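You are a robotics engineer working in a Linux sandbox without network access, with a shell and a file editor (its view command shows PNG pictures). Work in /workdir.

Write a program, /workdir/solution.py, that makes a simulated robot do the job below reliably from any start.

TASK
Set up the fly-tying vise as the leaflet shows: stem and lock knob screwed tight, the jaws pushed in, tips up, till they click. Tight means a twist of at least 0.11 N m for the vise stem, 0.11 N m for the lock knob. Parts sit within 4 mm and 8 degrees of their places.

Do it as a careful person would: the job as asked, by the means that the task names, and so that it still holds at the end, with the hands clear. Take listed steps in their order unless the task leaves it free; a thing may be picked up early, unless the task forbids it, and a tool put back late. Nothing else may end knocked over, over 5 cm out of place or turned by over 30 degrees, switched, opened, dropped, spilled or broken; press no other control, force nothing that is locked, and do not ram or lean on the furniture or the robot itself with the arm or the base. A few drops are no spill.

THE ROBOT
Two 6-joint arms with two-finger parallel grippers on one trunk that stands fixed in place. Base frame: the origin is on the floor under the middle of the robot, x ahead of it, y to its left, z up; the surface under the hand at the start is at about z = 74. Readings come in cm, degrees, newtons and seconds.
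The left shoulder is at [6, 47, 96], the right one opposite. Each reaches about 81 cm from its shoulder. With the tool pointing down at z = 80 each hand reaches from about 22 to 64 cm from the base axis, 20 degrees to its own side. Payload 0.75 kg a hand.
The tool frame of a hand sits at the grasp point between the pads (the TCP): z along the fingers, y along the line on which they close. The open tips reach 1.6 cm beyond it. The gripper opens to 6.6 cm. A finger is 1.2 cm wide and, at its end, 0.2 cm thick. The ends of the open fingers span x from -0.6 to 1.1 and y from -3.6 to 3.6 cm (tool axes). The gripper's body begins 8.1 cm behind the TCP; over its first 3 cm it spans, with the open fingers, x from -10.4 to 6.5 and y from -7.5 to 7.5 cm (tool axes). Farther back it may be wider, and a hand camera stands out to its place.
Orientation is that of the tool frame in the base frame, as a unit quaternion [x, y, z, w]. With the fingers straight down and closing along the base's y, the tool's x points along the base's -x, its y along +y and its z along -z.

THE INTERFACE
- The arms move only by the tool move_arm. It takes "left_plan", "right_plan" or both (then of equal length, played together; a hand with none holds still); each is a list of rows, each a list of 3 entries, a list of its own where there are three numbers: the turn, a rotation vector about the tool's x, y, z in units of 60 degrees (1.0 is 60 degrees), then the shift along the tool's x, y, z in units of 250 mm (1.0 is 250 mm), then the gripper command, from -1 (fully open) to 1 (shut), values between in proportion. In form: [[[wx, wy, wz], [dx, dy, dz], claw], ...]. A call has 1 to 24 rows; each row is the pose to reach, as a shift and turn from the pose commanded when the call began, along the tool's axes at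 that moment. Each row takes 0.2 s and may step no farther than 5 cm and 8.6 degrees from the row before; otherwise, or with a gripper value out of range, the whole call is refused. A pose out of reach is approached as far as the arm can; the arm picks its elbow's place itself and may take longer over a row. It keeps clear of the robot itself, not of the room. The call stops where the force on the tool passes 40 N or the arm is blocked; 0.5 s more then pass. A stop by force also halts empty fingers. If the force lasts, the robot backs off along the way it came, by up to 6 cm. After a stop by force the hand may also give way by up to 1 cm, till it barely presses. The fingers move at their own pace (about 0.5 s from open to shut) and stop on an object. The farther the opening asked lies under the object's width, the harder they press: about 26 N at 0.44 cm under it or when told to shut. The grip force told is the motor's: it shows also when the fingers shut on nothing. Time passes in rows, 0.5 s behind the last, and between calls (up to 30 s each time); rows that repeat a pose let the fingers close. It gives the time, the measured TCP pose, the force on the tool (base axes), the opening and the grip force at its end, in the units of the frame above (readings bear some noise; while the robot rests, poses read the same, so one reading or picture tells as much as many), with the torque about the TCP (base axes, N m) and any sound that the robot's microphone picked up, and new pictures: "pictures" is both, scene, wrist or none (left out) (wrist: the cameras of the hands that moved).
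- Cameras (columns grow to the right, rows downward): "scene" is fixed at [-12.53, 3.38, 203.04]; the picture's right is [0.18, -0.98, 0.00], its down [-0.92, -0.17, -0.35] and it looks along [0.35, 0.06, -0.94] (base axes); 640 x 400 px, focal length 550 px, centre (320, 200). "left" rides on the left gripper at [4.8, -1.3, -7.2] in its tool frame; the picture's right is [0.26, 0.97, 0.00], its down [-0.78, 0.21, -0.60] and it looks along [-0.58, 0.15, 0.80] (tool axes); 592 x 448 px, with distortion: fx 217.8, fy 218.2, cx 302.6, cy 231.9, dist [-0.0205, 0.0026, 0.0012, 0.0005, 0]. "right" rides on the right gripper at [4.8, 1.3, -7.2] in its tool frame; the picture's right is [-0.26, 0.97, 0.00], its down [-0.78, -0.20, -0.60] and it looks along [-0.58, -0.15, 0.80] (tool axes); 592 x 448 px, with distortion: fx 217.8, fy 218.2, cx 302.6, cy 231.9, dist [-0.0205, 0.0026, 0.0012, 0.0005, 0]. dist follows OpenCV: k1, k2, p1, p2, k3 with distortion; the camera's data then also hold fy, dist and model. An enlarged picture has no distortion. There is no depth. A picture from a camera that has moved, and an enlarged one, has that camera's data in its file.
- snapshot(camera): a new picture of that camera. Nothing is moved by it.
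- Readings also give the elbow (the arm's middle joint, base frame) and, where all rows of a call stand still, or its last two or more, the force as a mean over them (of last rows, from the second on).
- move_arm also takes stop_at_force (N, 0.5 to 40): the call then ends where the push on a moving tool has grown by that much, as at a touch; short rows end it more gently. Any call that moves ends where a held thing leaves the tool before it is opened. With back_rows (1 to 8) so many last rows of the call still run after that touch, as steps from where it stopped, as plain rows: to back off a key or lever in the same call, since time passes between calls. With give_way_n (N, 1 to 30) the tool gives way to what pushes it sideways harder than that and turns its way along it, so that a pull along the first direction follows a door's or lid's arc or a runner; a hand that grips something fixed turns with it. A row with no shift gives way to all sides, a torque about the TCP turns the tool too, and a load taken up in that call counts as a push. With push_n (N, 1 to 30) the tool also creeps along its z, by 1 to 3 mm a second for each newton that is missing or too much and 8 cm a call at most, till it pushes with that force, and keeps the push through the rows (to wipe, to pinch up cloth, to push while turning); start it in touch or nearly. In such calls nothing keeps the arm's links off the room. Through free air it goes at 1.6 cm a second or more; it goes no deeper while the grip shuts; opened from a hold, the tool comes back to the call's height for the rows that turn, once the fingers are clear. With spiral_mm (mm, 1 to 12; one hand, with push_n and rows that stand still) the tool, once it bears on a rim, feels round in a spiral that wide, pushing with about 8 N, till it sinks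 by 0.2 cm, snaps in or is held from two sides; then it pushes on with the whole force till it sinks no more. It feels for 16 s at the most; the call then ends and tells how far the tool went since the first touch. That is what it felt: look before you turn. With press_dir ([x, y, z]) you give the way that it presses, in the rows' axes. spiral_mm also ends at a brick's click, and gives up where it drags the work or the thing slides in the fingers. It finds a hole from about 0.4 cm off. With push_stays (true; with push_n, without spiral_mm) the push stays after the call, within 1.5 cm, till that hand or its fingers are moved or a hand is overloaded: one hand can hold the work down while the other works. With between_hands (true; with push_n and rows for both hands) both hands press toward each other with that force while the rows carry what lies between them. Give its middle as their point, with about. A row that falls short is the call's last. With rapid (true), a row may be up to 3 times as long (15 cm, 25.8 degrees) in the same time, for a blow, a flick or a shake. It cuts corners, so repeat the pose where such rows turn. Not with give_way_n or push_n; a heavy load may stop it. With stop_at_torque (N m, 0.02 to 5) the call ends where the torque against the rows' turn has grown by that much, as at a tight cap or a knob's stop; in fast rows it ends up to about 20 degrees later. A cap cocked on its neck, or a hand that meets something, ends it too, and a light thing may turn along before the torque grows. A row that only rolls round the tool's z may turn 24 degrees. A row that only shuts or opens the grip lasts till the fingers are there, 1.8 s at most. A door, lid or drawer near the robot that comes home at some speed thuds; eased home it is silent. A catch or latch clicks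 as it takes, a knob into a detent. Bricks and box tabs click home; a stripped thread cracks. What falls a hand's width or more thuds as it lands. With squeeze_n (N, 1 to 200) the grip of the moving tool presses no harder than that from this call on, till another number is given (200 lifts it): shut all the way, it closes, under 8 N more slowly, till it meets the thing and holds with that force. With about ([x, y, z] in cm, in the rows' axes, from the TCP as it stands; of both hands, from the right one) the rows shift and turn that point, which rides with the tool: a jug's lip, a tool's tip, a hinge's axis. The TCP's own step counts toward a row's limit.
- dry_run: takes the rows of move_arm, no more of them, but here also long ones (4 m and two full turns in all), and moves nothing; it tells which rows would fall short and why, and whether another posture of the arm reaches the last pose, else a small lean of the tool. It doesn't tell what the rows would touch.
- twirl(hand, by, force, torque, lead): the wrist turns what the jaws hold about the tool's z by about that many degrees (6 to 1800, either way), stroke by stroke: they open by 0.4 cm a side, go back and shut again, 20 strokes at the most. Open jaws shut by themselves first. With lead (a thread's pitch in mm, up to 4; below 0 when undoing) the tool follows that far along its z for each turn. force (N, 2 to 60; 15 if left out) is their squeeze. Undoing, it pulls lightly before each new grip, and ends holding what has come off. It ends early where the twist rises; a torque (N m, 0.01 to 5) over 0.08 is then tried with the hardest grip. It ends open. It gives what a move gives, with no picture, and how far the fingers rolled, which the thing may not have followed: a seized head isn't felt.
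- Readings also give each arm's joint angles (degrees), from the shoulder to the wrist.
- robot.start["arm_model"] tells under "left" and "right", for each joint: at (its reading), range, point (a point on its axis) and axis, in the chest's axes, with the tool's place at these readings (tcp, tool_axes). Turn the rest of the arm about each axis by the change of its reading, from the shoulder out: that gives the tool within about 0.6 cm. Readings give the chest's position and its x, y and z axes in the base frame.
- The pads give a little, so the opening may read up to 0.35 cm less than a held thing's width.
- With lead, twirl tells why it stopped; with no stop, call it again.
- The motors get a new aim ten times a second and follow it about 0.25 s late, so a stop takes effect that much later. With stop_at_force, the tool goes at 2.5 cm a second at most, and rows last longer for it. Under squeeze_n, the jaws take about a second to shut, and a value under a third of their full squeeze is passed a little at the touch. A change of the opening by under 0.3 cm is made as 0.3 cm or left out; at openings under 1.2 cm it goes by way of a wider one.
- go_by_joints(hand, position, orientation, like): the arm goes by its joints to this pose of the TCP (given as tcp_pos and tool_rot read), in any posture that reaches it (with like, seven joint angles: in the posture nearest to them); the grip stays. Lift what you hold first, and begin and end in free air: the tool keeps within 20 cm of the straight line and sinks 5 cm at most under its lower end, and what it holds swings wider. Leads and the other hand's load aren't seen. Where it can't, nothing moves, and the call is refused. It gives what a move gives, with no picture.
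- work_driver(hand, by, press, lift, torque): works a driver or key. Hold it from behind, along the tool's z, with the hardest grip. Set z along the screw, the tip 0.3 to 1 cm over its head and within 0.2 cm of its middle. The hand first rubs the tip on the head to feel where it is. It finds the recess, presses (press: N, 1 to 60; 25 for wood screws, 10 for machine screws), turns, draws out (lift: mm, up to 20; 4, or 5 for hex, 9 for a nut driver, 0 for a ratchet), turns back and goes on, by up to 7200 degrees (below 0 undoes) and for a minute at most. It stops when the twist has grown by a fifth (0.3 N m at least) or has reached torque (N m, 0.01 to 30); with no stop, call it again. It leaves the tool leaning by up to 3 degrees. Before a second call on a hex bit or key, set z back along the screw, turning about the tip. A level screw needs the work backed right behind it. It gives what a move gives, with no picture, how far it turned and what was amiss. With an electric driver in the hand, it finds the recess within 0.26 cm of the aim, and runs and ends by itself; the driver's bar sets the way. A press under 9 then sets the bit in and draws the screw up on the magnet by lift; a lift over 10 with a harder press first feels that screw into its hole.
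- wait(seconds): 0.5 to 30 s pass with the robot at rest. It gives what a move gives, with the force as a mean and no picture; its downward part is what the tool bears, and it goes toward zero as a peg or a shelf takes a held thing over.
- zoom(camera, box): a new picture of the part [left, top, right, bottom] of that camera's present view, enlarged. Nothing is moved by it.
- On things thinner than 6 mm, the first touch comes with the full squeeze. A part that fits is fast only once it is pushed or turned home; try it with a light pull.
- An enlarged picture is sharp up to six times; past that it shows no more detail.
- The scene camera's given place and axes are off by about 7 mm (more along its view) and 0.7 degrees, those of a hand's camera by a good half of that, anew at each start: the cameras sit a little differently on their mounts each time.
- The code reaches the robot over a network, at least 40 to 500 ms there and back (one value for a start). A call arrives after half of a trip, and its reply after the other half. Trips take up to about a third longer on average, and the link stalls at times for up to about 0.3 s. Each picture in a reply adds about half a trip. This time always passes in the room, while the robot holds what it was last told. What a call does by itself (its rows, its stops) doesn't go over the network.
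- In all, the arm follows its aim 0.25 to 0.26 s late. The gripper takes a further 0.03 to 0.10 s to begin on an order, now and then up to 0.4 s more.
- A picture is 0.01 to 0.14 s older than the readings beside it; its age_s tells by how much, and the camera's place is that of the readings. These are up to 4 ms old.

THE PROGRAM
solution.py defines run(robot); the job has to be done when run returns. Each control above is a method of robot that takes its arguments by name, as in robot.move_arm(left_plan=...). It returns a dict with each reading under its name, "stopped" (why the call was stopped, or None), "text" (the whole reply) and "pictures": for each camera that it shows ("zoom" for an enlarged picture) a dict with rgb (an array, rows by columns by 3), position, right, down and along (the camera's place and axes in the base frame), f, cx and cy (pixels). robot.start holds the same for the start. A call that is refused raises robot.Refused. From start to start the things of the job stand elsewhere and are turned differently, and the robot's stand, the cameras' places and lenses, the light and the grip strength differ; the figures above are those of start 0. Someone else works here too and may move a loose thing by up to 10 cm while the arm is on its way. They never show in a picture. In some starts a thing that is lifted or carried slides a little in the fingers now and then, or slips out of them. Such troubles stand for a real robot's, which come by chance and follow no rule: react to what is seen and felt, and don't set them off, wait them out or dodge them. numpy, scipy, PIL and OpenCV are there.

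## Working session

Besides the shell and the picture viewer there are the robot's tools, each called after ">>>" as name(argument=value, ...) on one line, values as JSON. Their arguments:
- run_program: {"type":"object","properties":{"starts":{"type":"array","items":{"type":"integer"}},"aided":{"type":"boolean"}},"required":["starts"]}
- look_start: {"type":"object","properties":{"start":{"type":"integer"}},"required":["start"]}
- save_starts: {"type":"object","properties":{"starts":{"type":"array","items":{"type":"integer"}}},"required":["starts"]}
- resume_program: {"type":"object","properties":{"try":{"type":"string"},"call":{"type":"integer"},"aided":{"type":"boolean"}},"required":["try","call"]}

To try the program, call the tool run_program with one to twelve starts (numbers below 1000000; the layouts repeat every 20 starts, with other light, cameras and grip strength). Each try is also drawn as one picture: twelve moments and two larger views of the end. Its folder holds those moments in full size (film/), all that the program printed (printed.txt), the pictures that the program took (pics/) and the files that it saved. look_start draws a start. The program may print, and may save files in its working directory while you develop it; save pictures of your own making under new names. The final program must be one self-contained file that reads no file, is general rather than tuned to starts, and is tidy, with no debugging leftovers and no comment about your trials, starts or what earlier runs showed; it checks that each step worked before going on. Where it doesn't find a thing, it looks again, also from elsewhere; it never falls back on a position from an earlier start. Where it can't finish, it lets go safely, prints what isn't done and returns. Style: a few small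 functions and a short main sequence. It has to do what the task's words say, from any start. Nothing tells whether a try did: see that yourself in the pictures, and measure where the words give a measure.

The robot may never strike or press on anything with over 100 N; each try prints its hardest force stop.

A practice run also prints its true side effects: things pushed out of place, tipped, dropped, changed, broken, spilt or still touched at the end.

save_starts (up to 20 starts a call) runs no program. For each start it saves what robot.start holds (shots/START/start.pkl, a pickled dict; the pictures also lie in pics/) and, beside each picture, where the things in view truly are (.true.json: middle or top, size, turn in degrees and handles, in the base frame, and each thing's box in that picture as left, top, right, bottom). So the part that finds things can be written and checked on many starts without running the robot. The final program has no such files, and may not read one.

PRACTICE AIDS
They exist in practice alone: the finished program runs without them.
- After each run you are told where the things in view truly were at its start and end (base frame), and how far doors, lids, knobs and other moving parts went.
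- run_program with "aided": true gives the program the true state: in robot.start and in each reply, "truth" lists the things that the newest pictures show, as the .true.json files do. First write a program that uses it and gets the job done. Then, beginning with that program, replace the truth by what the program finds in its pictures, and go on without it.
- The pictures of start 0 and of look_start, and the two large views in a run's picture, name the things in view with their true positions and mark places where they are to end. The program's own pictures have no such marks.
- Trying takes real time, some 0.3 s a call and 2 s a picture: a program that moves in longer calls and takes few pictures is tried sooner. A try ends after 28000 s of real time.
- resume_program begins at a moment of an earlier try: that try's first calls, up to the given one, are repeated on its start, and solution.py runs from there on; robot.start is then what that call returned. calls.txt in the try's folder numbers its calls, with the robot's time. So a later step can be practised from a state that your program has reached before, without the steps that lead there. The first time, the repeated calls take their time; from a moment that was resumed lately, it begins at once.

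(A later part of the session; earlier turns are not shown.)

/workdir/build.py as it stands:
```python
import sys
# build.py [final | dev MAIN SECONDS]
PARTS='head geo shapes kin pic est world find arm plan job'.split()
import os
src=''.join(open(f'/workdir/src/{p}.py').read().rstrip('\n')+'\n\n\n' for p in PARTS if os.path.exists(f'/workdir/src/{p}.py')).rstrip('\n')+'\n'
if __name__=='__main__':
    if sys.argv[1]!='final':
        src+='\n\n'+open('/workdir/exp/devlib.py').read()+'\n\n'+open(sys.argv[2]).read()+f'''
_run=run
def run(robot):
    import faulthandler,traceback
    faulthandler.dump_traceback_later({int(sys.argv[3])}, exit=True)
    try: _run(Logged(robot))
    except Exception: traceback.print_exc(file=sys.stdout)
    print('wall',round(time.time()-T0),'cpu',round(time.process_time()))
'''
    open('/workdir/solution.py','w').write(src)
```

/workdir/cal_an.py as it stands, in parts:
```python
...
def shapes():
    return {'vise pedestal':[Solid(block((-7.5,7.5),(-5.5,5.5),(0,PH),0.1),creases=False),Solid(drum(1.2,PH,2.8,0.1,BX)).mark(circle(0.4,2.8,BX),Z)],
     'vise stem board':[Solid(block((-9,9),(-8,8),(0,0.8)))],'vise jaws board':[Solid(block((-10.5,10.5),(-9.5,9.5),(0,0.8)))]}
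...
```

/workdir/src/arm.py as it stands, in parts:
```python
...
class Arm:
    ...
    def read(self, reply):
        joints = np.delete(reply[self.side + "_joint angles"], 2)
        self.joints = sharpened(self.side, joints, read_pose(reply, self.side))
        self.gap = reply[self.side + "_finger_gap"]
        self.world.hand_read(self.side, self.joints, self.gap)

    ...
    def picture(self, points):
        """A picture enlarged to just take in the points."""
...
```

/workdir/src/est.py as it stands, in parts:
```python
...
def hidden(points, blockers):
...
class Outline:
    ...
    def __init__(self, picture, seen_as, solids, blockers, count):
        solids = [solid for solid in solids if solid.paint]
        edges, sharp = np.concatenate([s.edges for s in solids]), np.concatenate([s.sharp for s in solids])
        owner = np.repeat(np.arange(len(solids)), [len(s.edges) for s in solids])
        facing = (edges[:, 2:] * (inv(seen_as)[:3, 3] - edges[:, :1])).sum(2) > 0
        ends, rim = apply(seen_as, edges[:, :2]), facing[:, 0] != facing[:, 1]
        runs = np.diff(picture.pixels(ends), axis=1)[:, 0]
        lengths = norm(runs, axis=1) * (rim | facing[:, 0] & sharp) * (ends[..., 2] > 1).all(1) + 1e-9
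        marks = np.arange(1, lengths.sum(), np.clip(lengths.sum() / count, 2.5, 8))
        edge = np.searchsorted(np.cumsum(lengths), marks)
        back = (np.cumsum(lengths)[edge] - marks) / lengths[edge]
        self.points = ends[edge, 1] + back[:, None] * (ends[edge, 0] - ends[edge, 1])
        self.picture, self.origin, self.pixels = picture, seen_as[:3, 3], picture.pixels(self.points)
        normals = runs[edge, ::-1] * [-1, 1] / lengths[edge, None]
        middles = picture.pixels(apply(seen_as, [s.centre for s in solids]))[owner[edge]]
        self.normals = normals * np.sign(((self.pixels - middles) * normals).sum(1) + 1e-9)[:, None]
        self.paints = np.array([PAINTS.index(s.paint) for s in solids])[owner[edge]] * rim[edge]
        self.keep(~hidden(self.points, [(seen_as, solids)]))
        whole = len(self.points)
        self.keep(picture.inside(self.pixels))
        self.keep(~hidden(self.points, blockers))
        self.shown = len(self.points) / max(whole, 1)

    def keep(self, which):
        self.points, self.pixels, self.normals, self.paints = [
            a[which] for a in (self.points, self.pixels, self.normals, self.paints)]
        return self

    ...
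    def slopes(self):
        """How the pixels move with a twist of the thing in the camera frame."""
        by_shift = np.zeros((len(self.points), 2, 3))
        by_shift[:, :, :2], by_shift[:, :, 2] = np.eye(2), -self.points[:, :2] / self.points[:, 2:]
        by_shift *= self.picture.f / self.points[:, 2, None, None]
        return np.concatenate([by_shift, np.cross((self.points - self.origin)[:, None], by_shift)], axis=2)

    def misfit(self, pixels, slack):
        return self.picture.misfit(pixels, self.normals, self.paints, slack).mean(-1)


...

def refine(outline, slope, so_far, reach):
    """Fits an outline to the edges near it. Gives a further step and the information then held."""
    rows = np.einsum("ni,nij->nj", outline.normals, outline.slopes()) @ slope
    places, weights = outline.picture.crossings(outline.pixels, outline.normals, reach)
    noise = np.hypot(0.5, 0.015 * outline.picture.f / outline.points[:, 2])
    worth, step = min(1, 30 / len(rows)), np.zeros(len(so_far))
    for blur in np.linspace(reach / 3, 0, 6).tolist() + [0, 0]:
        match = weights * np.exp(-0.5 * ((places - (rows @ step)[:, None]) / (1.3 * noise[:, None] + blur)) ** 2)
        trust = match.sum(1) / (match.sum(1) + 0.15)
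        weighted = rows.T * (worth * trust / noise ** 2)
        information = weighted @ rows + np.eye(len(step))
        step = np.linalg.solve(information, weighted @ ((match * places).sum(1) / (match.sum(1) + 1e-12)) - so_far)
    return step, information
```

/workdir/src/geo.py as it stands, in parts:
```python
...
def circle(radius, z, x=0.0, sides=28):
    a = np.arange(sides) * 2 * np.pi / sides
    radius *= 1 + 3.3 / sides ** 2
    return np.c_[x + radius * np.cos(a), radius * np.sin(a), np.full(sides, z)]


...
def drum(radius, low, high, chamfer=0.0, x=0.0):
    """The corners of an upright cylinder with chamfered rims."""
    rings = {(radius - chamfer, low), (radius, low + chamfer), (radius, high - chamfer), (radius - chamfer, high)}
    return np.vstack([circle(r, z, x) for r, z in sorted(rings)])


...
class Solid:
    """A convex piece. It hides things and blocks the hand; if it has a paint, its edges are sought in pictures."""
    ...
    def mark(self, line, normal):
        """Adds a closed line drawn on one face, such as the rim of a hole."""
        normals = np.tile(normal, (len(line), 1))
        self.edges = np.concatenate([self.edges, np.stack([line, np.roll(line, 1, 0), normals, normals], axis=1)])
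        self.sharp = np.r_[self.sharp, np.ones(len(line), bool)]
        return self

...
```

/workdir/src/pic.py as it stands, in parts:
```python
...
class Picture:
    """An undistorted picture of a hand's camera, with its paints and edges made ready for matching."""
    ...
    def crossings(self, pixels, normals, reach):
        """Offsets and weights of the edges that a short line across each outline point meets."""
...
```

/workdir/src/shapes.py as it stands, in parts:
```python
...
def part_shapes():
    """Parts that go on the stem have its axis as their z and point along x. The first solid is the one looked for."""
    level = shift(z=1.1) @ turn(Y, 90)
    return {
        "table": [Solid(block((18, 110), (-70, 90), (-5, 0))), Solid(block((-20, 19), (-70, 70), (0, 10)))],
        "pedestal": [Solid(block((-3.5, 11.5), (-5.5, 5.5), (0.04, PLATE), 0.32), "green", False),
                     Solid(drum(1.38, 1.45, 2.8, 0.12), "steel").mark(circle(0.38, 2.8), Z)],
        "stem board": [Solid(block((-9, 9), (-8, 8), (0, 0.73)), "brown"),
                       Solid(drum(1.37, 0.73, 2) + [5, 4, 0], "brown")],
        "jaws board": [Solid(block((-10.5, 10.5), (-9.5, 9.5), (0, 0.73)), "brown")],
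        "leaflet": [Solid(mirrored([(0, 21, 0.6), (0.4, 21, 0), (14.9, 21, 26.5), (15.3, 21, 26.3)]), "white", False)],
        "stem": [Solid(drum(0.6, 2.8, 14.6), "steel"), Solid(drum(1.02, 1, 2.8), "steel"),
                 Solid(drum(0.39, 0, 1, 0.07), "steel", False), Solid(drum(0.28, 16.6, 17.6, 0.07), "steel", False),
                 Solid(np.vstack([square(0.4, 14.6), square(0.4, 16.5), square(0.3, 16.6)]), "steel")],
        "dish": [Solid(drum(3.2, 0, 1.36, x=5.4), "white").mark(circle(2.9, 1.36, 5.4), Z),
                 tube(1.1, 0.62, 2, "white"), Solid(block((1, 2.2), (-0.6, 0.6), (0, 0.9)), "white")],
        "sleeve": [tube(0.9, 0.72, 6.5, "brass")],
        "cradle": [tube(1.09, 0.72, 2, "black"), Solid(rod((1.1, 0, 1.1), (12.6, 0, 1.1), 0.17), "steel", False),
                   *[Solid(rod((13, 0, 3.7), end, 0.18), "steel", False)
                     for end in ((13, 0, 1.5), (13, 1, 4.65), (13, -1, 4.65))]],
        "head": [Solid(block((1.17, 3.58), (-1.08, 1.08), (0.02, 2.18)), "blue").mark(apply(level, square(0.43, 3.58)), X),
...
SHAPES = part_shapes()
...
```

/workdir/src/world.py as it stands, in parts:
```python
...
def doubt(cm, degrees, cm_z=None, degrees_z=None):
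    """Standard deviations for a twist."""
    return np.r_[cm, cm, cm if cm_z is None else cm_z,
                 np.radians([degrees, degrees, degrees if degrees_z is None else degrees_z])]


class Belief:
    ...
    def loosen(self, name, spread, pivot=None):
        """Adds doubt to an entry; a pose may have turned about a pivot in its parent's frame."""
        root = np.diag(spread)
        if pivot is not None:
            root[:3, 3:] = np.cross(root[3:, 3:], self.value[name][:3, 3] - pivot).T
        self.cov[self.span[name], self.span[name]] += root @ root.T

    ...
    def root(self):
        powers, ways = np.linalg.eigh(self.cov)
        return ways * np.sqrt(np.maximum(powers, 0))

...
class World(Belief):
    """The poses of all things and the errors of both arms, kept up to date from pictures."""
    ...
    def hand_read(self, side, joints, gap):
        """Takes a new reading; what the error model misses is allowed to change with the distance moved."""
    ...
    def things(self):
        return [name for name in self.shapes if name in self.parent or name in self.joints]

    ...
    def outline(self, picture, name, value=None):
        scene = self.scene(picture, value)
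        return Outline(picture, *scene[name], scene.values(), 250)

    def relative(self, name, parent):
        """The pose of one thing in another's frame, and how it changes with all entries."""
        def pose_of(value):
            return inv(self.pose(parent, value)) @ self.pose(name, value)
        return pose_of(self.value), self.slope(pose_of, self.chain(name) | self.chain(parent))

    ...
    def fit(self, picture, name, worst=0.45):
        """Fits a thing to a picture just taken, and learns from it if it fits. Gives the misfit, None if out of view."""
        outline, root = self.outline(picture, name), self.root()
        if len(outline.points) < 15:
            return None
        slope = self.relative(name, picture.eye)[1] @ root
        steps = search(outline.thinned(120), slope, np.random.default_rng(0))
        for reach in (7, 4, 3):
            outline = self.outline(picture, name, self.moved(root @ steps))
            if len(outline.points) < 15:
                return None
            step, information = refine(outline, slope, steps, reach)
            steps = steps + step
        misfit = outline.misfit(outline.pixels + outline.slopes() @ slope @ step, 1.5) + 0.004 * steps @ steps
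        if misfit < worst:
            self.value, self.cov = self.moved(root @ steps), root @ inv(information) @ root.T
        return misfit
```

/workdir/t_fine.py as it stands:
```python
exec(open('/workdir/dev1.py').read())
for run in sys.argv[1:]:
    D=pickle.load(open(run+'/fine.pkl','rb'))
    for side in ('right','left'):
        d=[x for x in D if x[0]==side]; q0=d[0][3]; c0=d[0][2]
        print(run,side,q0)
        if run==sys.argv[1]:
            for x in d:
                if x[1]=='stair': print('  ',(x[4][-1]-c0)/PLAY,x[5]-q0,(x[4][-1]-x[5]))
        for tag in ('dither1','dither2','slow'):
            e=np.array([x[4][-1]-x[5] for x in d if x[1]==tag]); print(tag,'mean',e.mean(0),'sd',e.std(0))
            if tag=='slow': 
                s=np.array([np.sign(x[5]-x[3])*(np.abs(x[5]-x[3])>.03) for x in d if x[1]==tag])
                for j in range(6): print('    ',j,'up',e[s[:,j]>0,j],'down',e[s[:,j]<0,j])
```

View /workdir/v/j1.png

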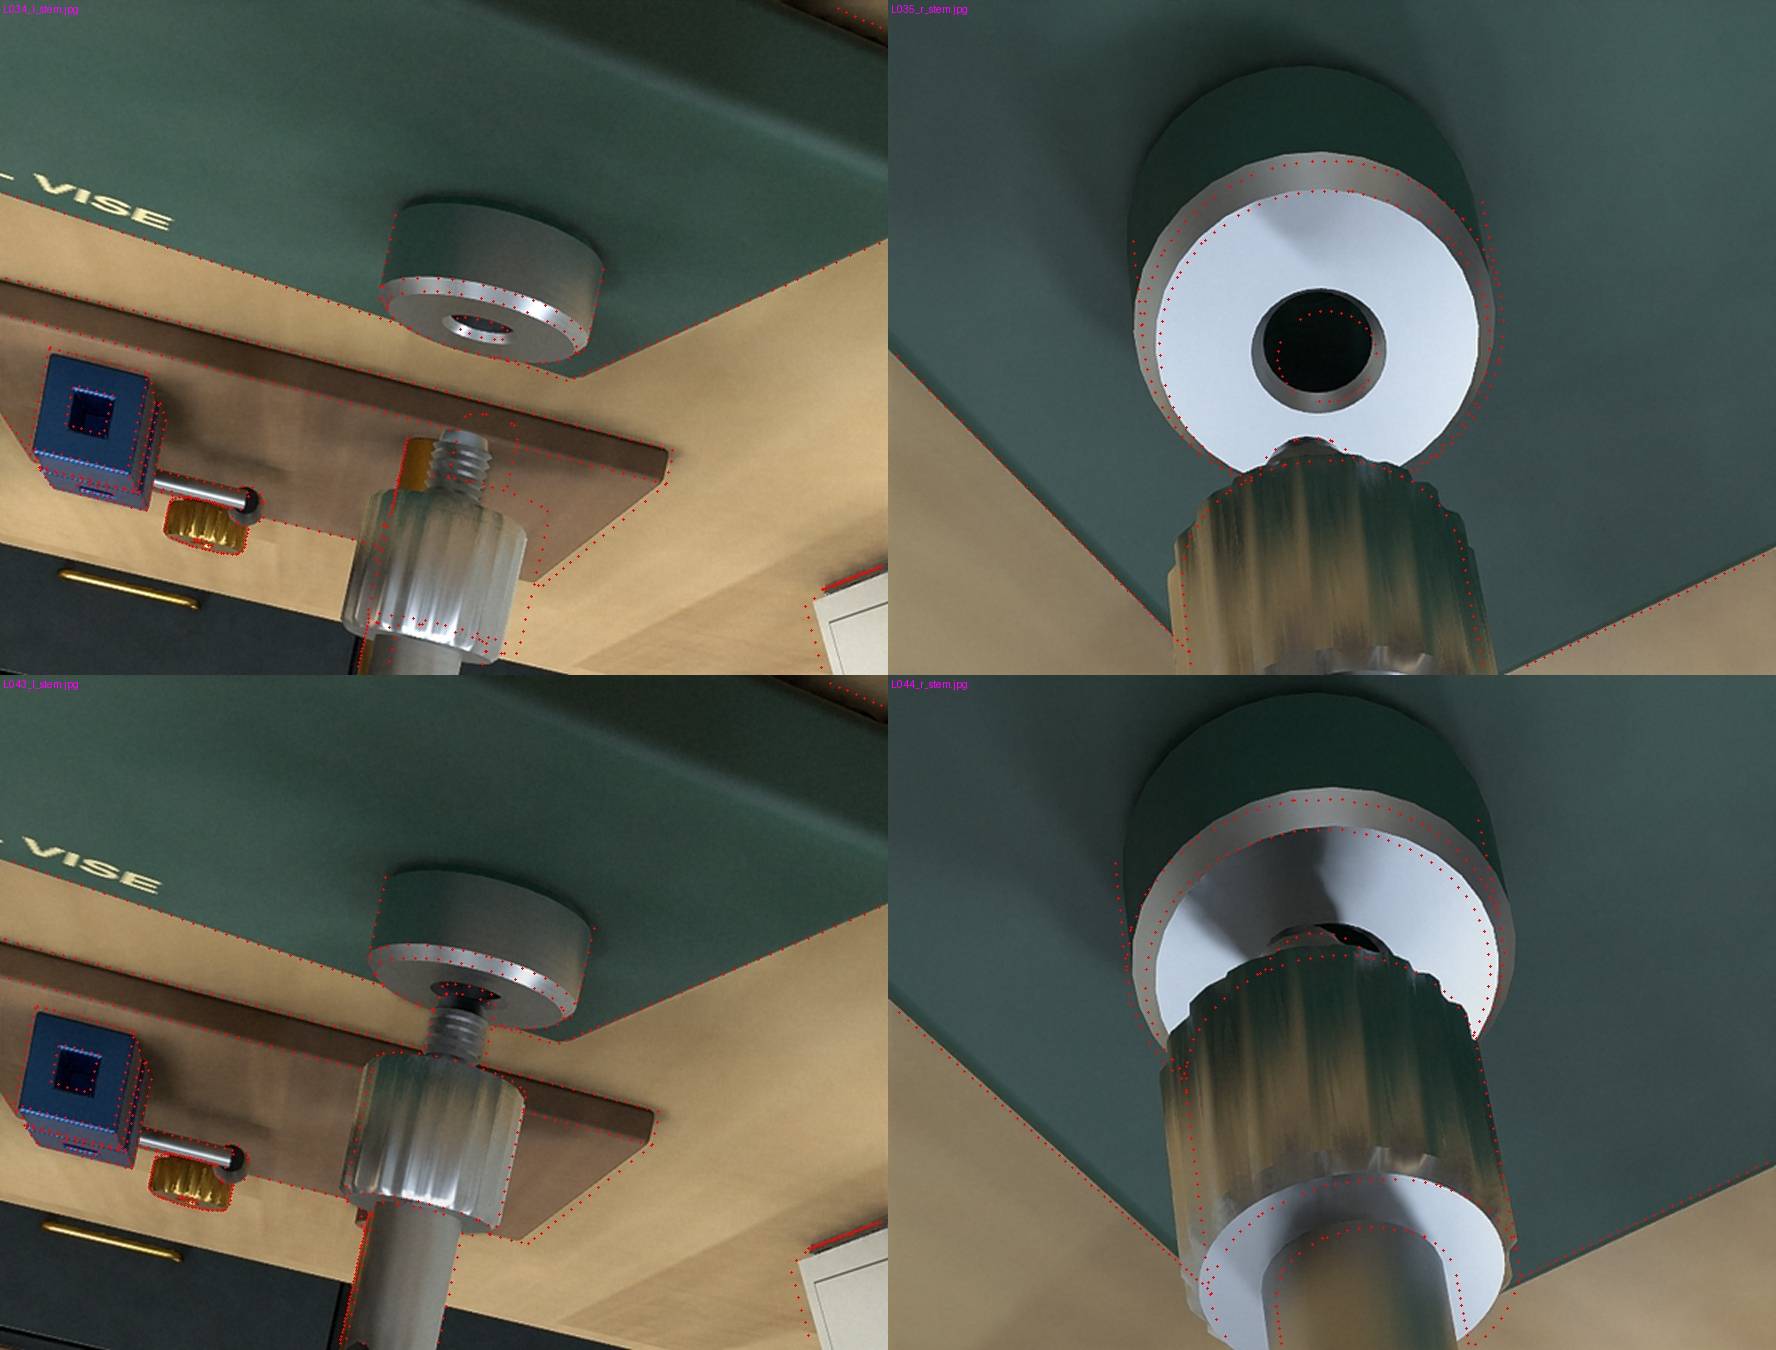

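```bash
cd /workdir; export OMP_NUM_THREADS=1 OPENBLAS_NUM_THREADS=1; ls runs/*/fine.pkl; timeout 100 python3 t_fine.py $(dirname $(ls runs/*/fine.pkl)) | cut -c1-170; cat dev1.py
```

```text
runs/010_start17/fine.pkl
runs/010_start6/fine.pkl
runs/010_start17 right [58.48 26.89 75.72 -1.09 22.68  1.01]
   [0.3 0.3 0.3 0.3 0.3 0.3] [-0.01  0.36 -0.07  0.41 -0.16 -0.6 ] [ 0.29 -0.87 -0.92 -0.26  0.05  0.44]
   [0.6 0.6 0.6 0.6 0.6 0.6] [ 0.14  0.56 -0.12  0.29 -0.12 -0.22] [ 0.23 -0.85 -0.73 -0.08  0.06  0.13]
   [0.9 0.9 0.9 0.9 0.9 0.9] [ 0.16  0.93 -0.16 -0.    0.26  0.19] [ 0.31 -1.01 -0.55  0.28 -0.28 -0.21]
   [1.2 1.2 1.2 1.2 1.2 1.2] [ 0.2   1.09 -0.12  0.8   0.09 -0.2 ] [ 0.35 -0.95 -0.44 -0.46 -0.06  0.25]
   [1.5 1.5 1.5 1.5 1.5 1.5] [ 0.2   1.36 -0.17  1.11  0.16 -0.69] [ 0.44 -1.01 -0.25 -0.7  -0.09  0.8 ]
   [1.8 1.8 1.8 1.8 1.8 1.8] [ 0.6   1.57 -0.18 -0.2   0.16  0.79] [ 0.14 -1.   -0.09  0.68 -0.04 -0.62]
   [2.1 2.1 2.1 2.1 2.1 2.1] [ 0.59  1.72 -0.16  0.59  0.36  0.09] [ 0.23 -0.93  0.02 -0.05 -0.19  0.15]
   [2.4 2.4 2.4 2.4 2.4 2.4] [ 0.68  2.11 -0.   -0.29  0.45  0.91] [ 0.23 -1.11  0.01  0.9  -0.24 -0.6 ]
   [2.1 2.1 2.1 2.1 2.1 2.1] [ 0.72  2.11  0.03  0.99  0.46 -0.11] [ 0.1  -1.32 -0.16 -0.45 -0.29  0.35]
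   [1.8 1.8 1.8 1.8 1.8 1.8] [ 0.72  2.11  0.03  0.81  0.45 -0.09] [ 0.01 -1.54 -0.31 -0.34 -0.33  0.27]
   [1.5 1.5 1.5 1.5 1.5 1.5] [ 0.72  2.11  0.01  0.69  0.35 -0.02] [-0.08 -1.75 -0.42 -0.28 -0.28  0.13]
   [1.2 1.2 1.2 1.2 1.2 1.2] [ 0.71  2.11 -0.03  0.99  0.59 -0.51] [-0.16 -1.97 -0.53 -0.65 -0.56  0.56]
   [0.9 0.9 0.9 0.9 0.9 0.9] [ 0.71  2.08 -0.06 -0.11  0.16  0.3 ] [-0.25 -2.16 -0.65  0.38 -0.18 -0.32]
   [0.6 0.6 0.6 0.6 0.6 0.6] [ 0.71  2.08 -0.3  -0.02  0.45  0.28] [-0.34 -2.38 -0.55  0.23 -0.51 -0.37]
   [0.3 0.3 0.3 0.3 0.3 0.3] [ 0.63  2.02 -0.31 -0.2   0.18 -0.01] [-0.35 -2.53 -0.69  0.34 -0.28 -0.15]
   [0. 0. 0. 0. 0. 0.] [ 0.55  1.88 -0.58 -0.29  0.45  0.2 ] [-0.36 -2.6  -0.56  0.37 -0.6  -0.42]
   [-0.3 -0.3 -0.3 -0.3 -0.3 -0.3] [ 0.47  1.57 -0.78  0.12 -0.05 -0.49] [-0.37 -2.51 -0.51 -0.11 -0.14  0.2 ]
   [-0.6 -0.6 -0.6 -0.6 -0.6 -0.6] [ 0.4   1.52 -0.78 -0.29 -0.05 -0.4 ] [-0.39 -2.68 -0.64  0.24 -0.19  0.04]
   [-0.9 -0.9 -0.9 -0.9 -0.9 -0.9] [ 0.25  1.21 -0.83 -0.11  0.16 -0.42] [-0.32 -2.58 -0.74 -0.01 -0.44 -0.  ]
   [-1.2 -1.2 -1.2 -1.2 -1.2 -1.2] [ 0.24  0.97 -0.88 -0.91 -0.14  0.08] [-0.41 -2.56 -0.84  0.72 -0.19 -0.57]
   [-1.5 -1.5 -1.5 -1.5 -1.5 -1.5] [ 0.2   0.94 -1.34 -0.8   0.26 -0.  ] [-0.46 -2.75 -0.52  0.55 -0.64 -0.55]
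   [-1.8 -1.8 -1.8 -1.8 -1.8 -1.8] [-0.02  0.71 -1.42 -0.11  0.09 -0.9 ] [-0.33 -2.73 -0.58 -0.21 -0.51  0.28]
   [-2.1 -2.1 -2.1 -2.1 -2.1 -2.1] [-0.04  0.26 -1.44 -0.59 -0.22 -0.71] [-0.4  -2.5  -0.71  0.21 -0.25  0.02]
   [-2.4 -2.4 -2.4 -2.4 -2.4 -2.4] [-0.15  0.21 -1.66 -0.49  0.16 -0.69] [-0.38 -2.67 -0.63  0.04 -0.67 -0.06]
   [-2.1 -2.1 -2.1 -2.1 -2.1 -2.1] [-0.17  0.17 -1.64 -0.71 -0.22 -0.61] [-0.27 -2.41 -0.51  0.32 -0.25 -0.07]
   [-1.8 -1.8 -1.8 -1.8 -1.8 -1.8] [-0.18  0.16 -1.64 -0.29 -0.32 -0.69] [-0.17 -2.18 -0.36 -0.03 -0.1   0.08]
   [-1.5 -1.5 -1.5 -1.5 -1.5 -1.5] [-0.21  0.13 -1.66 -0.1  -0.15 -0.9 ] [-0.04 -1.94 -0.2  -0.15 -0.23  0.35]
   [-1.2 -1.2 -1.2 -1.2 -1.2 -1.2] [-0.22  0.14 -1.63  0.09 -0.31 -0.8 ] [ 0.05 -1.73 -0.09 -0.28 -0.02  0.32]
   [-0.9 -0.9 -0.9 -0.9 -0.9 -0.9] [-0.19  0.16 -1.45 -0.4  -0.24 -0.4 ] [ 0.11 -1.53 -0.12  0.28 -0.04 -0.02]
   [-0.6 -0.6 -0.6 -0.6 -0.6 -0.6] [-0.14  0.14 -1.05 -0.58 -0.44  0.11] [ 0.15 -1.3  -0.38  0.53  0.2  -0.46]
   [-0.3 -0.3 -0.3 -0.3 -0.3 -0.3] [-0.15  0.13 -1.03 -0.2  -0.03 -0.3 ] [ 0.25 -1.07 -0.26  0.21 -0.17  0.02]
   [0. 0. 0. 0. 0. 0.] [-0.13  0.15 -0.96  0.28 -0.04 -0.41] [ 0.32 -0.87 -0.18 -0.21 -0.11  0.19]
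   [0.3 0.3 0.3 0.3 0.3 0.3] [ 0.1   0.45 -0.53  0.5  -0.23 -0.4 ] [ 0.18 -0.96 -0.47 -0.36  0.12  0.24]
   [0.6 0.6 0.6 0.6 0.6 0.6] [ 0.1   0.58 -0.52  0.7  -0.22 -0.5 ] [ 0.27 -0.88 -0.33 -0.49  0.16  0.41]
   [0.9 0.9 0.9 0.9 0.9 0.9] [ 0.23  0.74 -0.49 -0.21 -0.27  0.49] [ 0.23 -0.81 -0.22  0.49  0.25 -0.51]
   [1.2 1.2 1.2 1.2 1.2 1.2] [ 0.32  0.92 -0.34 -0.18 -0.22  0.41] [ 0.23 -0.78 -0.22  0.52  0.25 -0.37]
dither1 mean [-0.11 -1.77 -0.47 -0.09 -0.05  0.21] sd [0.08 0.14 0.24 0.27 0.2  0.24]
dither2 mean [ 0.07 -1.74 -0.54  0.42  0.01 -0.22] sd [0.08 0.13 0.27 0.19 0.21 0.21]
slow mean [ 0.08 -1.76 -0.34 -0.23 -0.05  0.26] sd [0.28 0.72 0.28 0.27 0.18 0.41]
     0 up [0.33 0.08 0.35 0.38 0.35 0.32] down [-0.24 -0.31 -0.24]
     1 up [-1.15 -0.88 -0.96] down [-2.54 -2.22 -2.59 -2.46 -2.53]
     2 up [-0.08  0.02  0.15 -0.44] down [-0.78 -0.64 -0.35 -0.4 ]
     3 up [-0.56 -0.2  -0.39 -0.51  0.09 -0.31] down [ 0.27 -0.2   0.04]
     4 up [-0.01 -0.05 -0.16 -0.25 -0.08] down [-0.27 -0.09  0.3  -0.16  0.24]
     5 up [ 0.69 -0.47  0.75  0.65 -0.29  0.12] down [ 0.4   0.58 -0.02  0.21]
runs/010_start17 left [46.15 18.55 73.65  0.11 78.16  1.04]
   [0.3 0.3 0.3 0.3 0.3 0.3] [ 0.01  0.11 -0.19 -0.12 -0.39 -0.03] [ 0.12 -0.39 -0.72  0.14  0.58 -0.13]
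   [0.6 0.6 0.6 0.6 0.6 0.6] [ 0.01  0.59 -0.23  0.11 -0.11 -0.11] [ 0.21 -0.65 -0.53 -0.02  0.35  0.02]
   [0.9 0.9 0.9 0.9 0.9 0.9] [ 0.03  0.71 -0.24  0.01 -0.13 -0.13] [ 0.28 -0.55 -0.37  0.14  0.42  0.1 ]
   [1.2 1.2 1.2 1.2 1.2 1.2] [ 0.07  0.98 -0.24  0.3   0.09 -0.15] [ 0.34 -0.62 -0.23 -0.08  0.24  0.19]
   [1.5 1.5 1.5 1.5 1.5 1.5] [ 0.25  1.05 -0.23  0.18 -0.   -0.13] [ 0.25 -0.47 -0.1   0.1   0.38  0.24]
   [1.8 1.8 1.8 1.8 1.8 1.8] [ 0.4   1.23 -0.14  0.13 -0.11 -0.13] [ 0.19 -0.43 -0.04  0.22  0.53  0.31]
   [2.1 2.1 2.1 2.1 2.1 2.1] [ 0.41  1.5  -0.14  0.49  0.08 -0.24] [ 0.27 -0.48  0.11 -0.08  0.38  0.48]
   [2.4 2.4 2.4 2.4 2.4 2.4] [ 0.44  1.97 -0.03  0.4   0.39 -0.22] [ 0.33 -0.73  0.13  0.08  0.12  0.53]
   [2.1 2.1 2.1 2.1 2.1 2.1] [ 0.44  2.04 -0.01  0.42  0.02 -0.22] [ 0.23 -1.02 -0.02 -0.01  0.45  0.46]
   [1.8 1.8 1.8 1.8 1.8 1.8] [ 0.44  2.05 -0.06  0.41  0.39 -0.22] [ 0.14 -1.25 -0.12 -0.06  0.03  0.4 ]
   [1.5 1.5 1.5 1.5 1.5 1.5] [ 0.41  2.06 -0.09  0.49  0.55 -0.23] [ 0.08 -1.47 -0.24 -0.21 -0.18  0.34]
   [1.2 1.2 1.2 1.2 1.2 1.2] [ 0.41  2.06 -0.13  0.49  0.39 -0.23] [-0.01 -1.69 -0.34 -0.27 -0.06  0.27]
   [0.9 0.9 0.9 0.9 0.9 0.9] [ 0.42  2.04 -0.12  0.48  0.09 -0.23] [-0.1  -1.89 -0.49 -0.33  0.19  0.21]
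   [0.6 0.6 0.6 0.6 0.6 0.6] [ 0.43  1.99 -0.34  0.4   0.17 -0.23] [-0.21 -2.05 -0.42 -0.32  0.07  0.14]
   [0.3 0.3 0.3 0.3 0.3 0.3] [ 0.42  1.91 -0.52 -0.01  0.27 -0.32] [-0.29 -2.19 -0.38  0.03 -0.08  0.17]
   [ 0.  0.  0. -0.  0.  0.] [ 0.4   1.49 -0.56 -0.09 -0.03 -0.41] [-0.35 -1.98 -0.49  0.04  0.18  0.19]
   [-0.3 -0.3 -0.3 -0.3 -0.3 -0.3] [ 0.37  1.49 -0.73 -0.1   0.07 -0.54] [-0.42 -2.2  -0.46 -0.01  0.03  0.26]
   [-0.6 -0.6 -0.6 -0.6 -0.6 -0.6] [ 0.25  1.   -0.73 -0.19 -0.14 -0.62] [-0.38 -1.93 -0.6   0.01  0.2   0.27]
   [-0.9 -0.9 -0.9 -0.9 -0.9 -0.9] [ 0.09  0.99 -0.97 -0.19  0.02 -0.63] [-0.32 -2.13 -0.51 -0.06 -0.01  0.22]
   [-1.2 -1.2 -1.2 -1.2 -1.2 -1.2] [-0.05  0.55 -1.15 -0.19 -0.31 -0.83] [-0.26 -1.91 -0.48 -0.12  0.28  0.35]
   [-1.5 -1.5 -1.5 -1.5 -1.5 -1.5] [-0.17  0.5  -1.44 -0.18  0.08 -0.91] [-0.24 -2.07 -0.33 -0.2  -0.16  0.36]
   [-1.8 -1.8 -1.8 -1.8 -1.8 -1.8] [-0.17  0.11 -1.43 -0.29 -0.33 -0.94] [-0.33 -1.9  -0.48 -0.15  0.21  0.33]
   [-2.1 -2.1 -2.1 -2.1 -2.1 -2.1] [-0.29 -0.01 -1.57 -0.3  -0.18 -0.91] [-0.3  -2.   -0.49 -0.21  0.02  0.23]
   [-2.4 -2.4 -2.4 -2.4 -2.4 -2.4] [-0.42 -0.15 -1.91 -0.28 -0.09 -0.92] [-0.26 -2.07 -0.29 -0.29 -0.12  0.17]
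   [-2.1 -2.1 -2.1 -2.1 -2.1 -2.1] [-0.43 -0.5  -1.79 -0.51 -0.79 -0.95] [-0.15 -1.51 -0.26  0.    0.63  0.27]
   [-1.8 -1.8 -1.8 -1.8 -1.8 -1.8] [-0.45 -0.48 -1.74 -0.32 -0.73 -0.96] [-0.05 -1.31 -0.17 -0.12  0.61  0.34]
   [-1.5 -1.5 -1.5 -1.5 -1.5 -1.5] [-0.43 -0.53 -1.72 -0.42 -0.4  -0.95] [ 0.02 -1.04 -0.04  0.04  0.32  0.4 ]
   [-1.2 -1.2 -1.2 -1.2 -1.2 -1.2] [-0.44 -0.53 -1.64 -0.2  -0.5  -0.93] [ 0.12 -0.83  0.01 -0.11  0.47  0.44]
   [-0.9 -0.9 -0.9 -0.9 -0.9 -0.9] [-0.42 -0.46 -1.61 -0.19 -0.28 -0.92] [ 0.19 -0.69  0.14 -0.05  0.3   0.5 ]
   [-0.6 -0.6 -0.6 -0.6 -0.6 -0.6] [-0.44 -0.41 -1.54 -0.29 -0.31 -0.92] [ 0.3  -0.51  0.2   0.11  0.37  0.57]
   [-0.3 -0.3 -0.3 -0.3 -0.3 -0.3] [-0.41 -0.1  -1.36  0.01 -0.25 -0.95] [ 0.36 -0.61  0.17 -0.13  0.36  0.66]
   [ 0.  0.  0. -0.  0.  0.] [-0.38  0.38 -1.3  -0.02  0.21 -0.93] [ 0.43 -0.88  0.25 -0.03 -0.06  0.71]
   [0.3 0.3 0.3 0.3 0.3 0.3] [-0.27  0.39 -1.14 -0.03 -0.03 -0.73] [ 0.4  -0.67  0.24  0.04  0.22  0.57]
   [0.6 0.6 0.6 0.6 0.6 0.6] [-0.17  0.46 -0.97  0.1  -0.21 -0.71] [ 0.4  -0.52  0.21 -0.01  0.45  0.62]
   [0.9 0.9 0.9 0.9 0.9 0.9] [-0.11  0.88 -0.93 -0.    0.3  -0.55] [ 0.42 -0.72  0.32  0.15 -0.01  0.53]
   [1.2 1.2 1.2 1.2 1.2 1.2] [-0.09  0.98 -0.84  0.3   0.28 -0.55] [ 0.49 -0.61  0.37 -0.08  0.05  0.6 ]
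dither1 mean [ 0.02 -1.35 -0.27 -0.05  0.25  0.48] sd [0.11 0.15 0.14 0.1  0.18 0.1 ]
dither2 mean [ 0.13 -1.37  0.01 -0.06  0.2   0.56] sd [0.08 0.12 0.23 0.11 0.09 0.13]
slow mean [-0.01 -1.45 -0.08  0.    0.22  0.38] sd [0.28 0.69 0.37 0.16 0.19 0.21]
     0 up [0.42 0.44 0.32] down [-0.32 -0.24 -0.15 -0.16 -0.25 -0.15]
     1 up [-0.64 -0.56 -0.91] down [-2.24 -0.47 -2.07 -2.04 -2.18 -1.83]
     2 up [0.37 0.4  0.  ] down [-0.41 -0.22 -0.14 -0.19]
     3 up [ 0.21  0.02 -0.18  0.27 -0.1 ] down [ 0.06 -0.32  0.  ]
     4 up [ 0.21 -0.14  0.32  0.35  0.05] down [0.38 0.1  0.53 0.34 0.07]
     5 up [0.67 0.73 0.4  0.58] down [0.06 0.2  0.36 0.31 0.14]
runs/010_start6 right [58.42 26.92 75.79 -1.19 22.56  1.2 ]
dither1 mean [-0.09 -1.71 -0.39  0.02 -0.14  0.27] sd [0.1  0.11 0.1  0.52 0.19 0.42]
dither2 mean [ 0.02 -1.65 -0.38  0.29 -0.2   0.07] sd [0.12 0.28 0.24 0.51 0.18 0.42]
slow mean [ 0.01 -1.62 -0.37  0.02 -0.06  0.3 ] sd [0.28 0.76 0.35 0.5  0.21 0.5 ]
     0 up [0.27 0.02 0.27 0.32 0.21] down [-0.32 -0.26 -0.39 -0.29]
     1 up [-0.98 -0.96 -0.92 -0.75 -0.75] down [-2.4  -2.07 -2.53 -2.36 -2.5 ]
     2 up [ 0.07 -0.31  0.23 -0.07 -0.33 -0.49] down [-0.81 -0.93 -0.46 -0.61]
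     3 up [-0.27 -1.01 -0.1  -0.31] down [ 0.38  0.8   0.41 -0.18 -0.03  0.55]
     4 up [ 0.19 -0.34 -0.07 -0.37] down [-0.1  -0.22 -0.16  0.14  0.22]
     5 up [ 0.77  0.12  0.13  0.62 -0.44] down [-0.51  1.25  0.31  0.37  0.38]
runs/010_start6 left [46.06 18.7  73.23 -0.2  78.46  1.03]
dither1 mean [ 0.04 -1.15 -0.62 -0.02  0.12  0.28] sd [0.12 0.1  0.09 0.05 0.12 0.09]
dither2 mean [ 0.09 -1.18 -0.65  0.09  0.25  0.41] sd [0.08 0.14 0.18 0.06 0.17 0.13]
slow mean [-0.   -1.16 -0.68  0.04  0.21  0.37] sd [0.29 0.68 0.38 0.16 0.24 0.13]
     0 up [0.42 0.47 0.37] down [-0.28 -0.27 -0.29 -0.16 -0.11]
     1 up [-0.21 -0.22 -0.45] down [-1.88 -1.99 -1.66 -1.71 -1.63 -1.31]
     2 up [-0.95 -0.08 -1.34 -0.37 -0.66] down [-0.09 -0.84 -0.94]
     3 up [ 0.03  0.25 -0.09  0.34 -0.22] down [-0.14  0.1 ]
     4 up [ 0.32 -0.13  0.71  0.2 ] down [0.02 0.37 0.2  0.2  0.33]
     5 up [0.48 0.5  0.33 0.49] down [0.13 0.23 0.41 0.45]
import build,json,glob,pickle,time,sys,os
exec(build.src)
from PIL import Image
np.set_printoptions(precision=2, suppress=True, linewidth=190)
NAMES={'vise pedestal':'pedestal','vise stem board':'stem board','vise jaws board':'jaws board','leaflet':'leaflet','clippings dish':'dish','spacer sleeve':'sleeve','bobbin cradle':'cradle','rotary head':'head','vise stem':'stem','lock knob':'knob','vise jaws':'jaws'}
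def truth0(s):
    T={}
    for c in ('scene','left','right'):
        for t in json.load(open(f'/workdir/shots/{s%20}/pics/000_{c}.true.json'))['things']: T[NAMES.get(t['name'])]=t
    return T
def init_pose(n,t):
    c=shift(*t['centre']); y=turn(Z,t['yaw'])
    if n=='pedestal': return c@y@turn(Z,180)@shift(-4,0,-1.4)
    if n=='dish': return c@y@turn(Z,180)@shift(-3.75,0,-1)
    if n=='sleeve': return c@y@turn(Y,t['tilt'])@shift(z=-3.25)
    if n=='cradle': return c@y@turn(Y,-t['tilt'])@turn(Z,180)@shift(-6,0,-2.4)
    if n=='head': return c@y@turn(Z,16)@shift(0.35,1.35,-1.1)
    if n=='stem': return c@y@shift(z=-8.8)
    if n=='knob': return c@y@turn(X,t['tilt'])@shift(z=-0.75)
    if n=='jaws': return c@y@turn(Z,9)@shift(-4.6,0,-0.6)
    if n=='leaflet': return c@y@turn(Z,90)@shift(-9.65,0,-13.3)
    return shift(*t['centre'][:2],74)@y
def middle(name,pose):
    p=np.vstack([s.points for s in SHAPES[name]]); return apply(pose,(p.min(0)+p.max(0))/2)
def draw(W,pic,k=2):
    im=cv2.resize(pic.rgb,None,fx=k,fy=k,interpolation=cv2.INTER_CUBIC)
    for n in W.things():
        if any(s.paint for s in W.shapes[n]):
            for u in W.outline(pic,n).pixels: cv2.circle(im,tuple(int(x) for x in np.round((u+0.5)*k-0.5)),1,(255,0,0),-1)
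    return im
def labels(W,pic,step=3):
    """paint of the nearest solid for a grid of pixels"""
    u=np.stack(np.meshgrid(np.arange(0,592,step),np.arange(0,448,step)),-1); sh=u.shape[:2]; R=pic.rays(u.reshape(-1,2)); best=np.full(len(R),1e9); lab=np.full(len(R),'',object)
    for n,(pose,solids) in W.scenery(pic.side).items():
        b=inv(pose); e=b[:3,3]; r=R@b[:3,:3].T
        for s in solids:
            sl=r@s.planes[:,:3].T+1e-12; m=-(s.planes[:,:3]@e+s.planes[:,3])/sl
            a=np.where(sl<0,m,0).max(1); z=np.where(sl>0,m,1e8).min(1); hit=(a<z)&(a<best)&(a>0); best[hit]=a[hit]; lab[hit]=f'{n if n not in HANDED else "hand"}:{s.paint}'
    return u,lab.reshape(sh)
```

```bash
cd /workdir; cat > refit.py <<'E'
# python3 refit.py OUT name[,name] L.pkl...   : refits with the present model, loose prior, and draws overlays
exec(open('/workdir/dev1.py').read())
def load(f,after=False):
    keep,post,gaps,side,wood,data=pickle.load(open(f,'rb')); W=World(); W.__dict__.update(post if after else keep,shapes=dict(SHAPES))
    for s,g in gaps.items(): W.hand_read(s,W.joints[s],g)
    return W,Picture(side,data,wood)
def drawk(W,pic,k,names=None):
    im=cv2.resize(pic.rgb,None,fx=k,fy=k,interpolation=cv2.INTER_CUBIC)
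    for n in names or W.things():
        if any(s.paint for s in W.shapes[n]):
            for u in W.outline(pic,n).pixels: cv2.circle(im,tuple(int(x) for x in np.round((u+0.5)*k-0.5)),1,(255,0,0),-1)
    return im
if __name__=='__main__':
    ims=[]
    for f in sys.argv[3:]:
        W,p=load(f,True)
        for n in sys.argv[2].split(','):
            W.loosen(n,doubt(0.15,0.7)); print(f,n,W.fit(p,n,9),W.fit(p,n,9),'px/cm',p.f/W.relative(n,p.eye)[0][2,3])
        ims.append(drawk(W,p,1.6))
    ims+=[ims[0]*0]*(len(ims)%2)
    Image.fromarray(np.vstack([np.hstack(ims[i:i+2]) for i in range(0,len(ims),2)])).save(sys.argv[1])
E
python3 - <<'E'
import re
p='/workdir/src/est.py'; s=open(p).read()
s=s.replace('''        self.keep(~hidden(self.points, [(seen_as, solids)]))''','''        self.groups, self.scales = 2 * owner[edge] + rim[edge], picture.f / self.points[:, 2]
        self.keep(~hidden(self.points, [(seen_as, solids)]))''')
s=s.replace('''        self.points, self.pixels, self.normals, self.paints = [
            a[which] for a in (self.points, self.pixels, self.normals, self.paints)]
        return self''','''        for name in "points", "pixels", "normals", "paints", "groups", "scales":
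            setattr(self, name, getattr(self, name)[which])
        return self''')
s=s.replace('''        by_shift *= self.picture.f / self.points[:, 2, None, None]''','''        by_shift *= self.scales[:, None, None]''')
s=s.replace('''        return self.picture.misfit(pixels, self.normals, self.paints, slack).mean(-1)''','''        return self.picture.misfit(pixels, self.normals, self.paints, np.hypot(slack, 0.03 * self.scales)).mean(-1)''')
s=s[:s.index('def refine')]+'''def refine(outline, slope, so_far, reach):
    """Fits an outline to the edges near it. Gives a further step and the covariance then left."""
    noise, size = np.hypot(0.45, 0.015 * outline.scales), len(so_far)
    ways = np.c_[outline.normals, np.full(len(noise), 1.5)] * 0.7 * noise[:, None]
    flaws = [ways * (outline.groups == group)[:, None] for group in set(outline.groups)]
    rows = np.hstack([np.einsum("ni,nij->nj", outline.normals, outline.slopes()) @ slope, *flaws])
    places, weights = outline.picture.crossings(outline.pixels, outline.normals, reach)
    worth, step = min(1, 50 / len(rows)), np.zeros(rows.shape[1])
    so_far = np.r_[so_far, step[size:]]
    for blur in np.linspace(reach / 3, 0, 6).tolist() + [0, 0]:
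        match = weights * np.exp(-0.5 * ((places - (rows @ step)[:, None]) / (1.3 * noise[:, None] + blur)) ** 2)
        trust = match.sum(1) / (match.sum(1) + 0.15)
        weighted = rows.T * (worth * trust / noise ** 2)
        information = weighted @ rows + np.eye(len(step))
        step = np.linalg.solve(information, weighted @ ((match * places).sum(1) / (match.sum(1) + 1e-12)) - so_far)
    return step[:size], inv(information)[:size, :size]
'''
open(p,'w').write(s)
p='/workdir/src/world.py'; s=open(p).read()
s=s.replace("step, information = refine(","step, left = refine(").replace("root @ inv(information) @ root.T","root @ left @ root.T")
open(p,'w').write(s)
p='/workdir/src/shapes.py'; s=open(p).read()
s=s.replace("Solid(drum(1.38, 1.45, 2.8, 0.12), \"steel\").mark(circle(0.38, 2.8), Z)","Solid(drum(1.4, 1.45, 2.8, 0.15), \"steel\").mark(circle(0.5, 2.8), Z)")
s=s.replace("Solid(drum(1.02, 1, 2.8), \"steel\")","Solid(drum(1.08, 1, 2.8, 0.08), \"steel\", False).mark(circle(1, 2.8), Z)")
s=s.replace("Solid(drum(0.39, 0, 1, 0.07), \"steel\", False)","Solid(np.vstack([circle(0.27, 0), drum(0.38, 0.25, 1)]), \"steel\", False)")
open(p,'w').write(s)
E
export OMP_NUM_THREADS=1 OPENBLAS_NUM_THREADS=1; timeout 200 python3 refit.py v/j2.png pedestal,stem runs/012_start6/L0{34,35,43,44}.pkl
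```

```text
runs/012_start6/L034.pkl pedestal 0.05875771419307969 0.05160333832727675 px/cm 51.480545410064714
runs/012_start6/L034.pkl stem 0.2909072822595284 0.2752656498676871 px/cm 50.410254952113725
runs/012_start6/L035.pkl pedestal 0.08988191000590103 0.09171263381863606 px/cm 79.36916119167803
runs/012_start6/L035.pkl stem 0.4035542211561503 0.3118077231899856 px/cm 90.43286404055394
runs/012_start6/L043.pkl pedestal 0.04156233041091803 0.02662022631994877 px/cm 51.276147719322665
runs/012_start6/L043.pkl stem 0.2807700278609397 0.2874085182483772 px/cm 50.79107915903748
runs/012_start6/L044.pkl pedestal 0.07816376229018591 0.05960111581700491 px/cm 84.40448706791913
runs/012_start6/L044.pkl stem 0.23057755316963482 0.2105329801987559 px/cm 93.59910848510513
```

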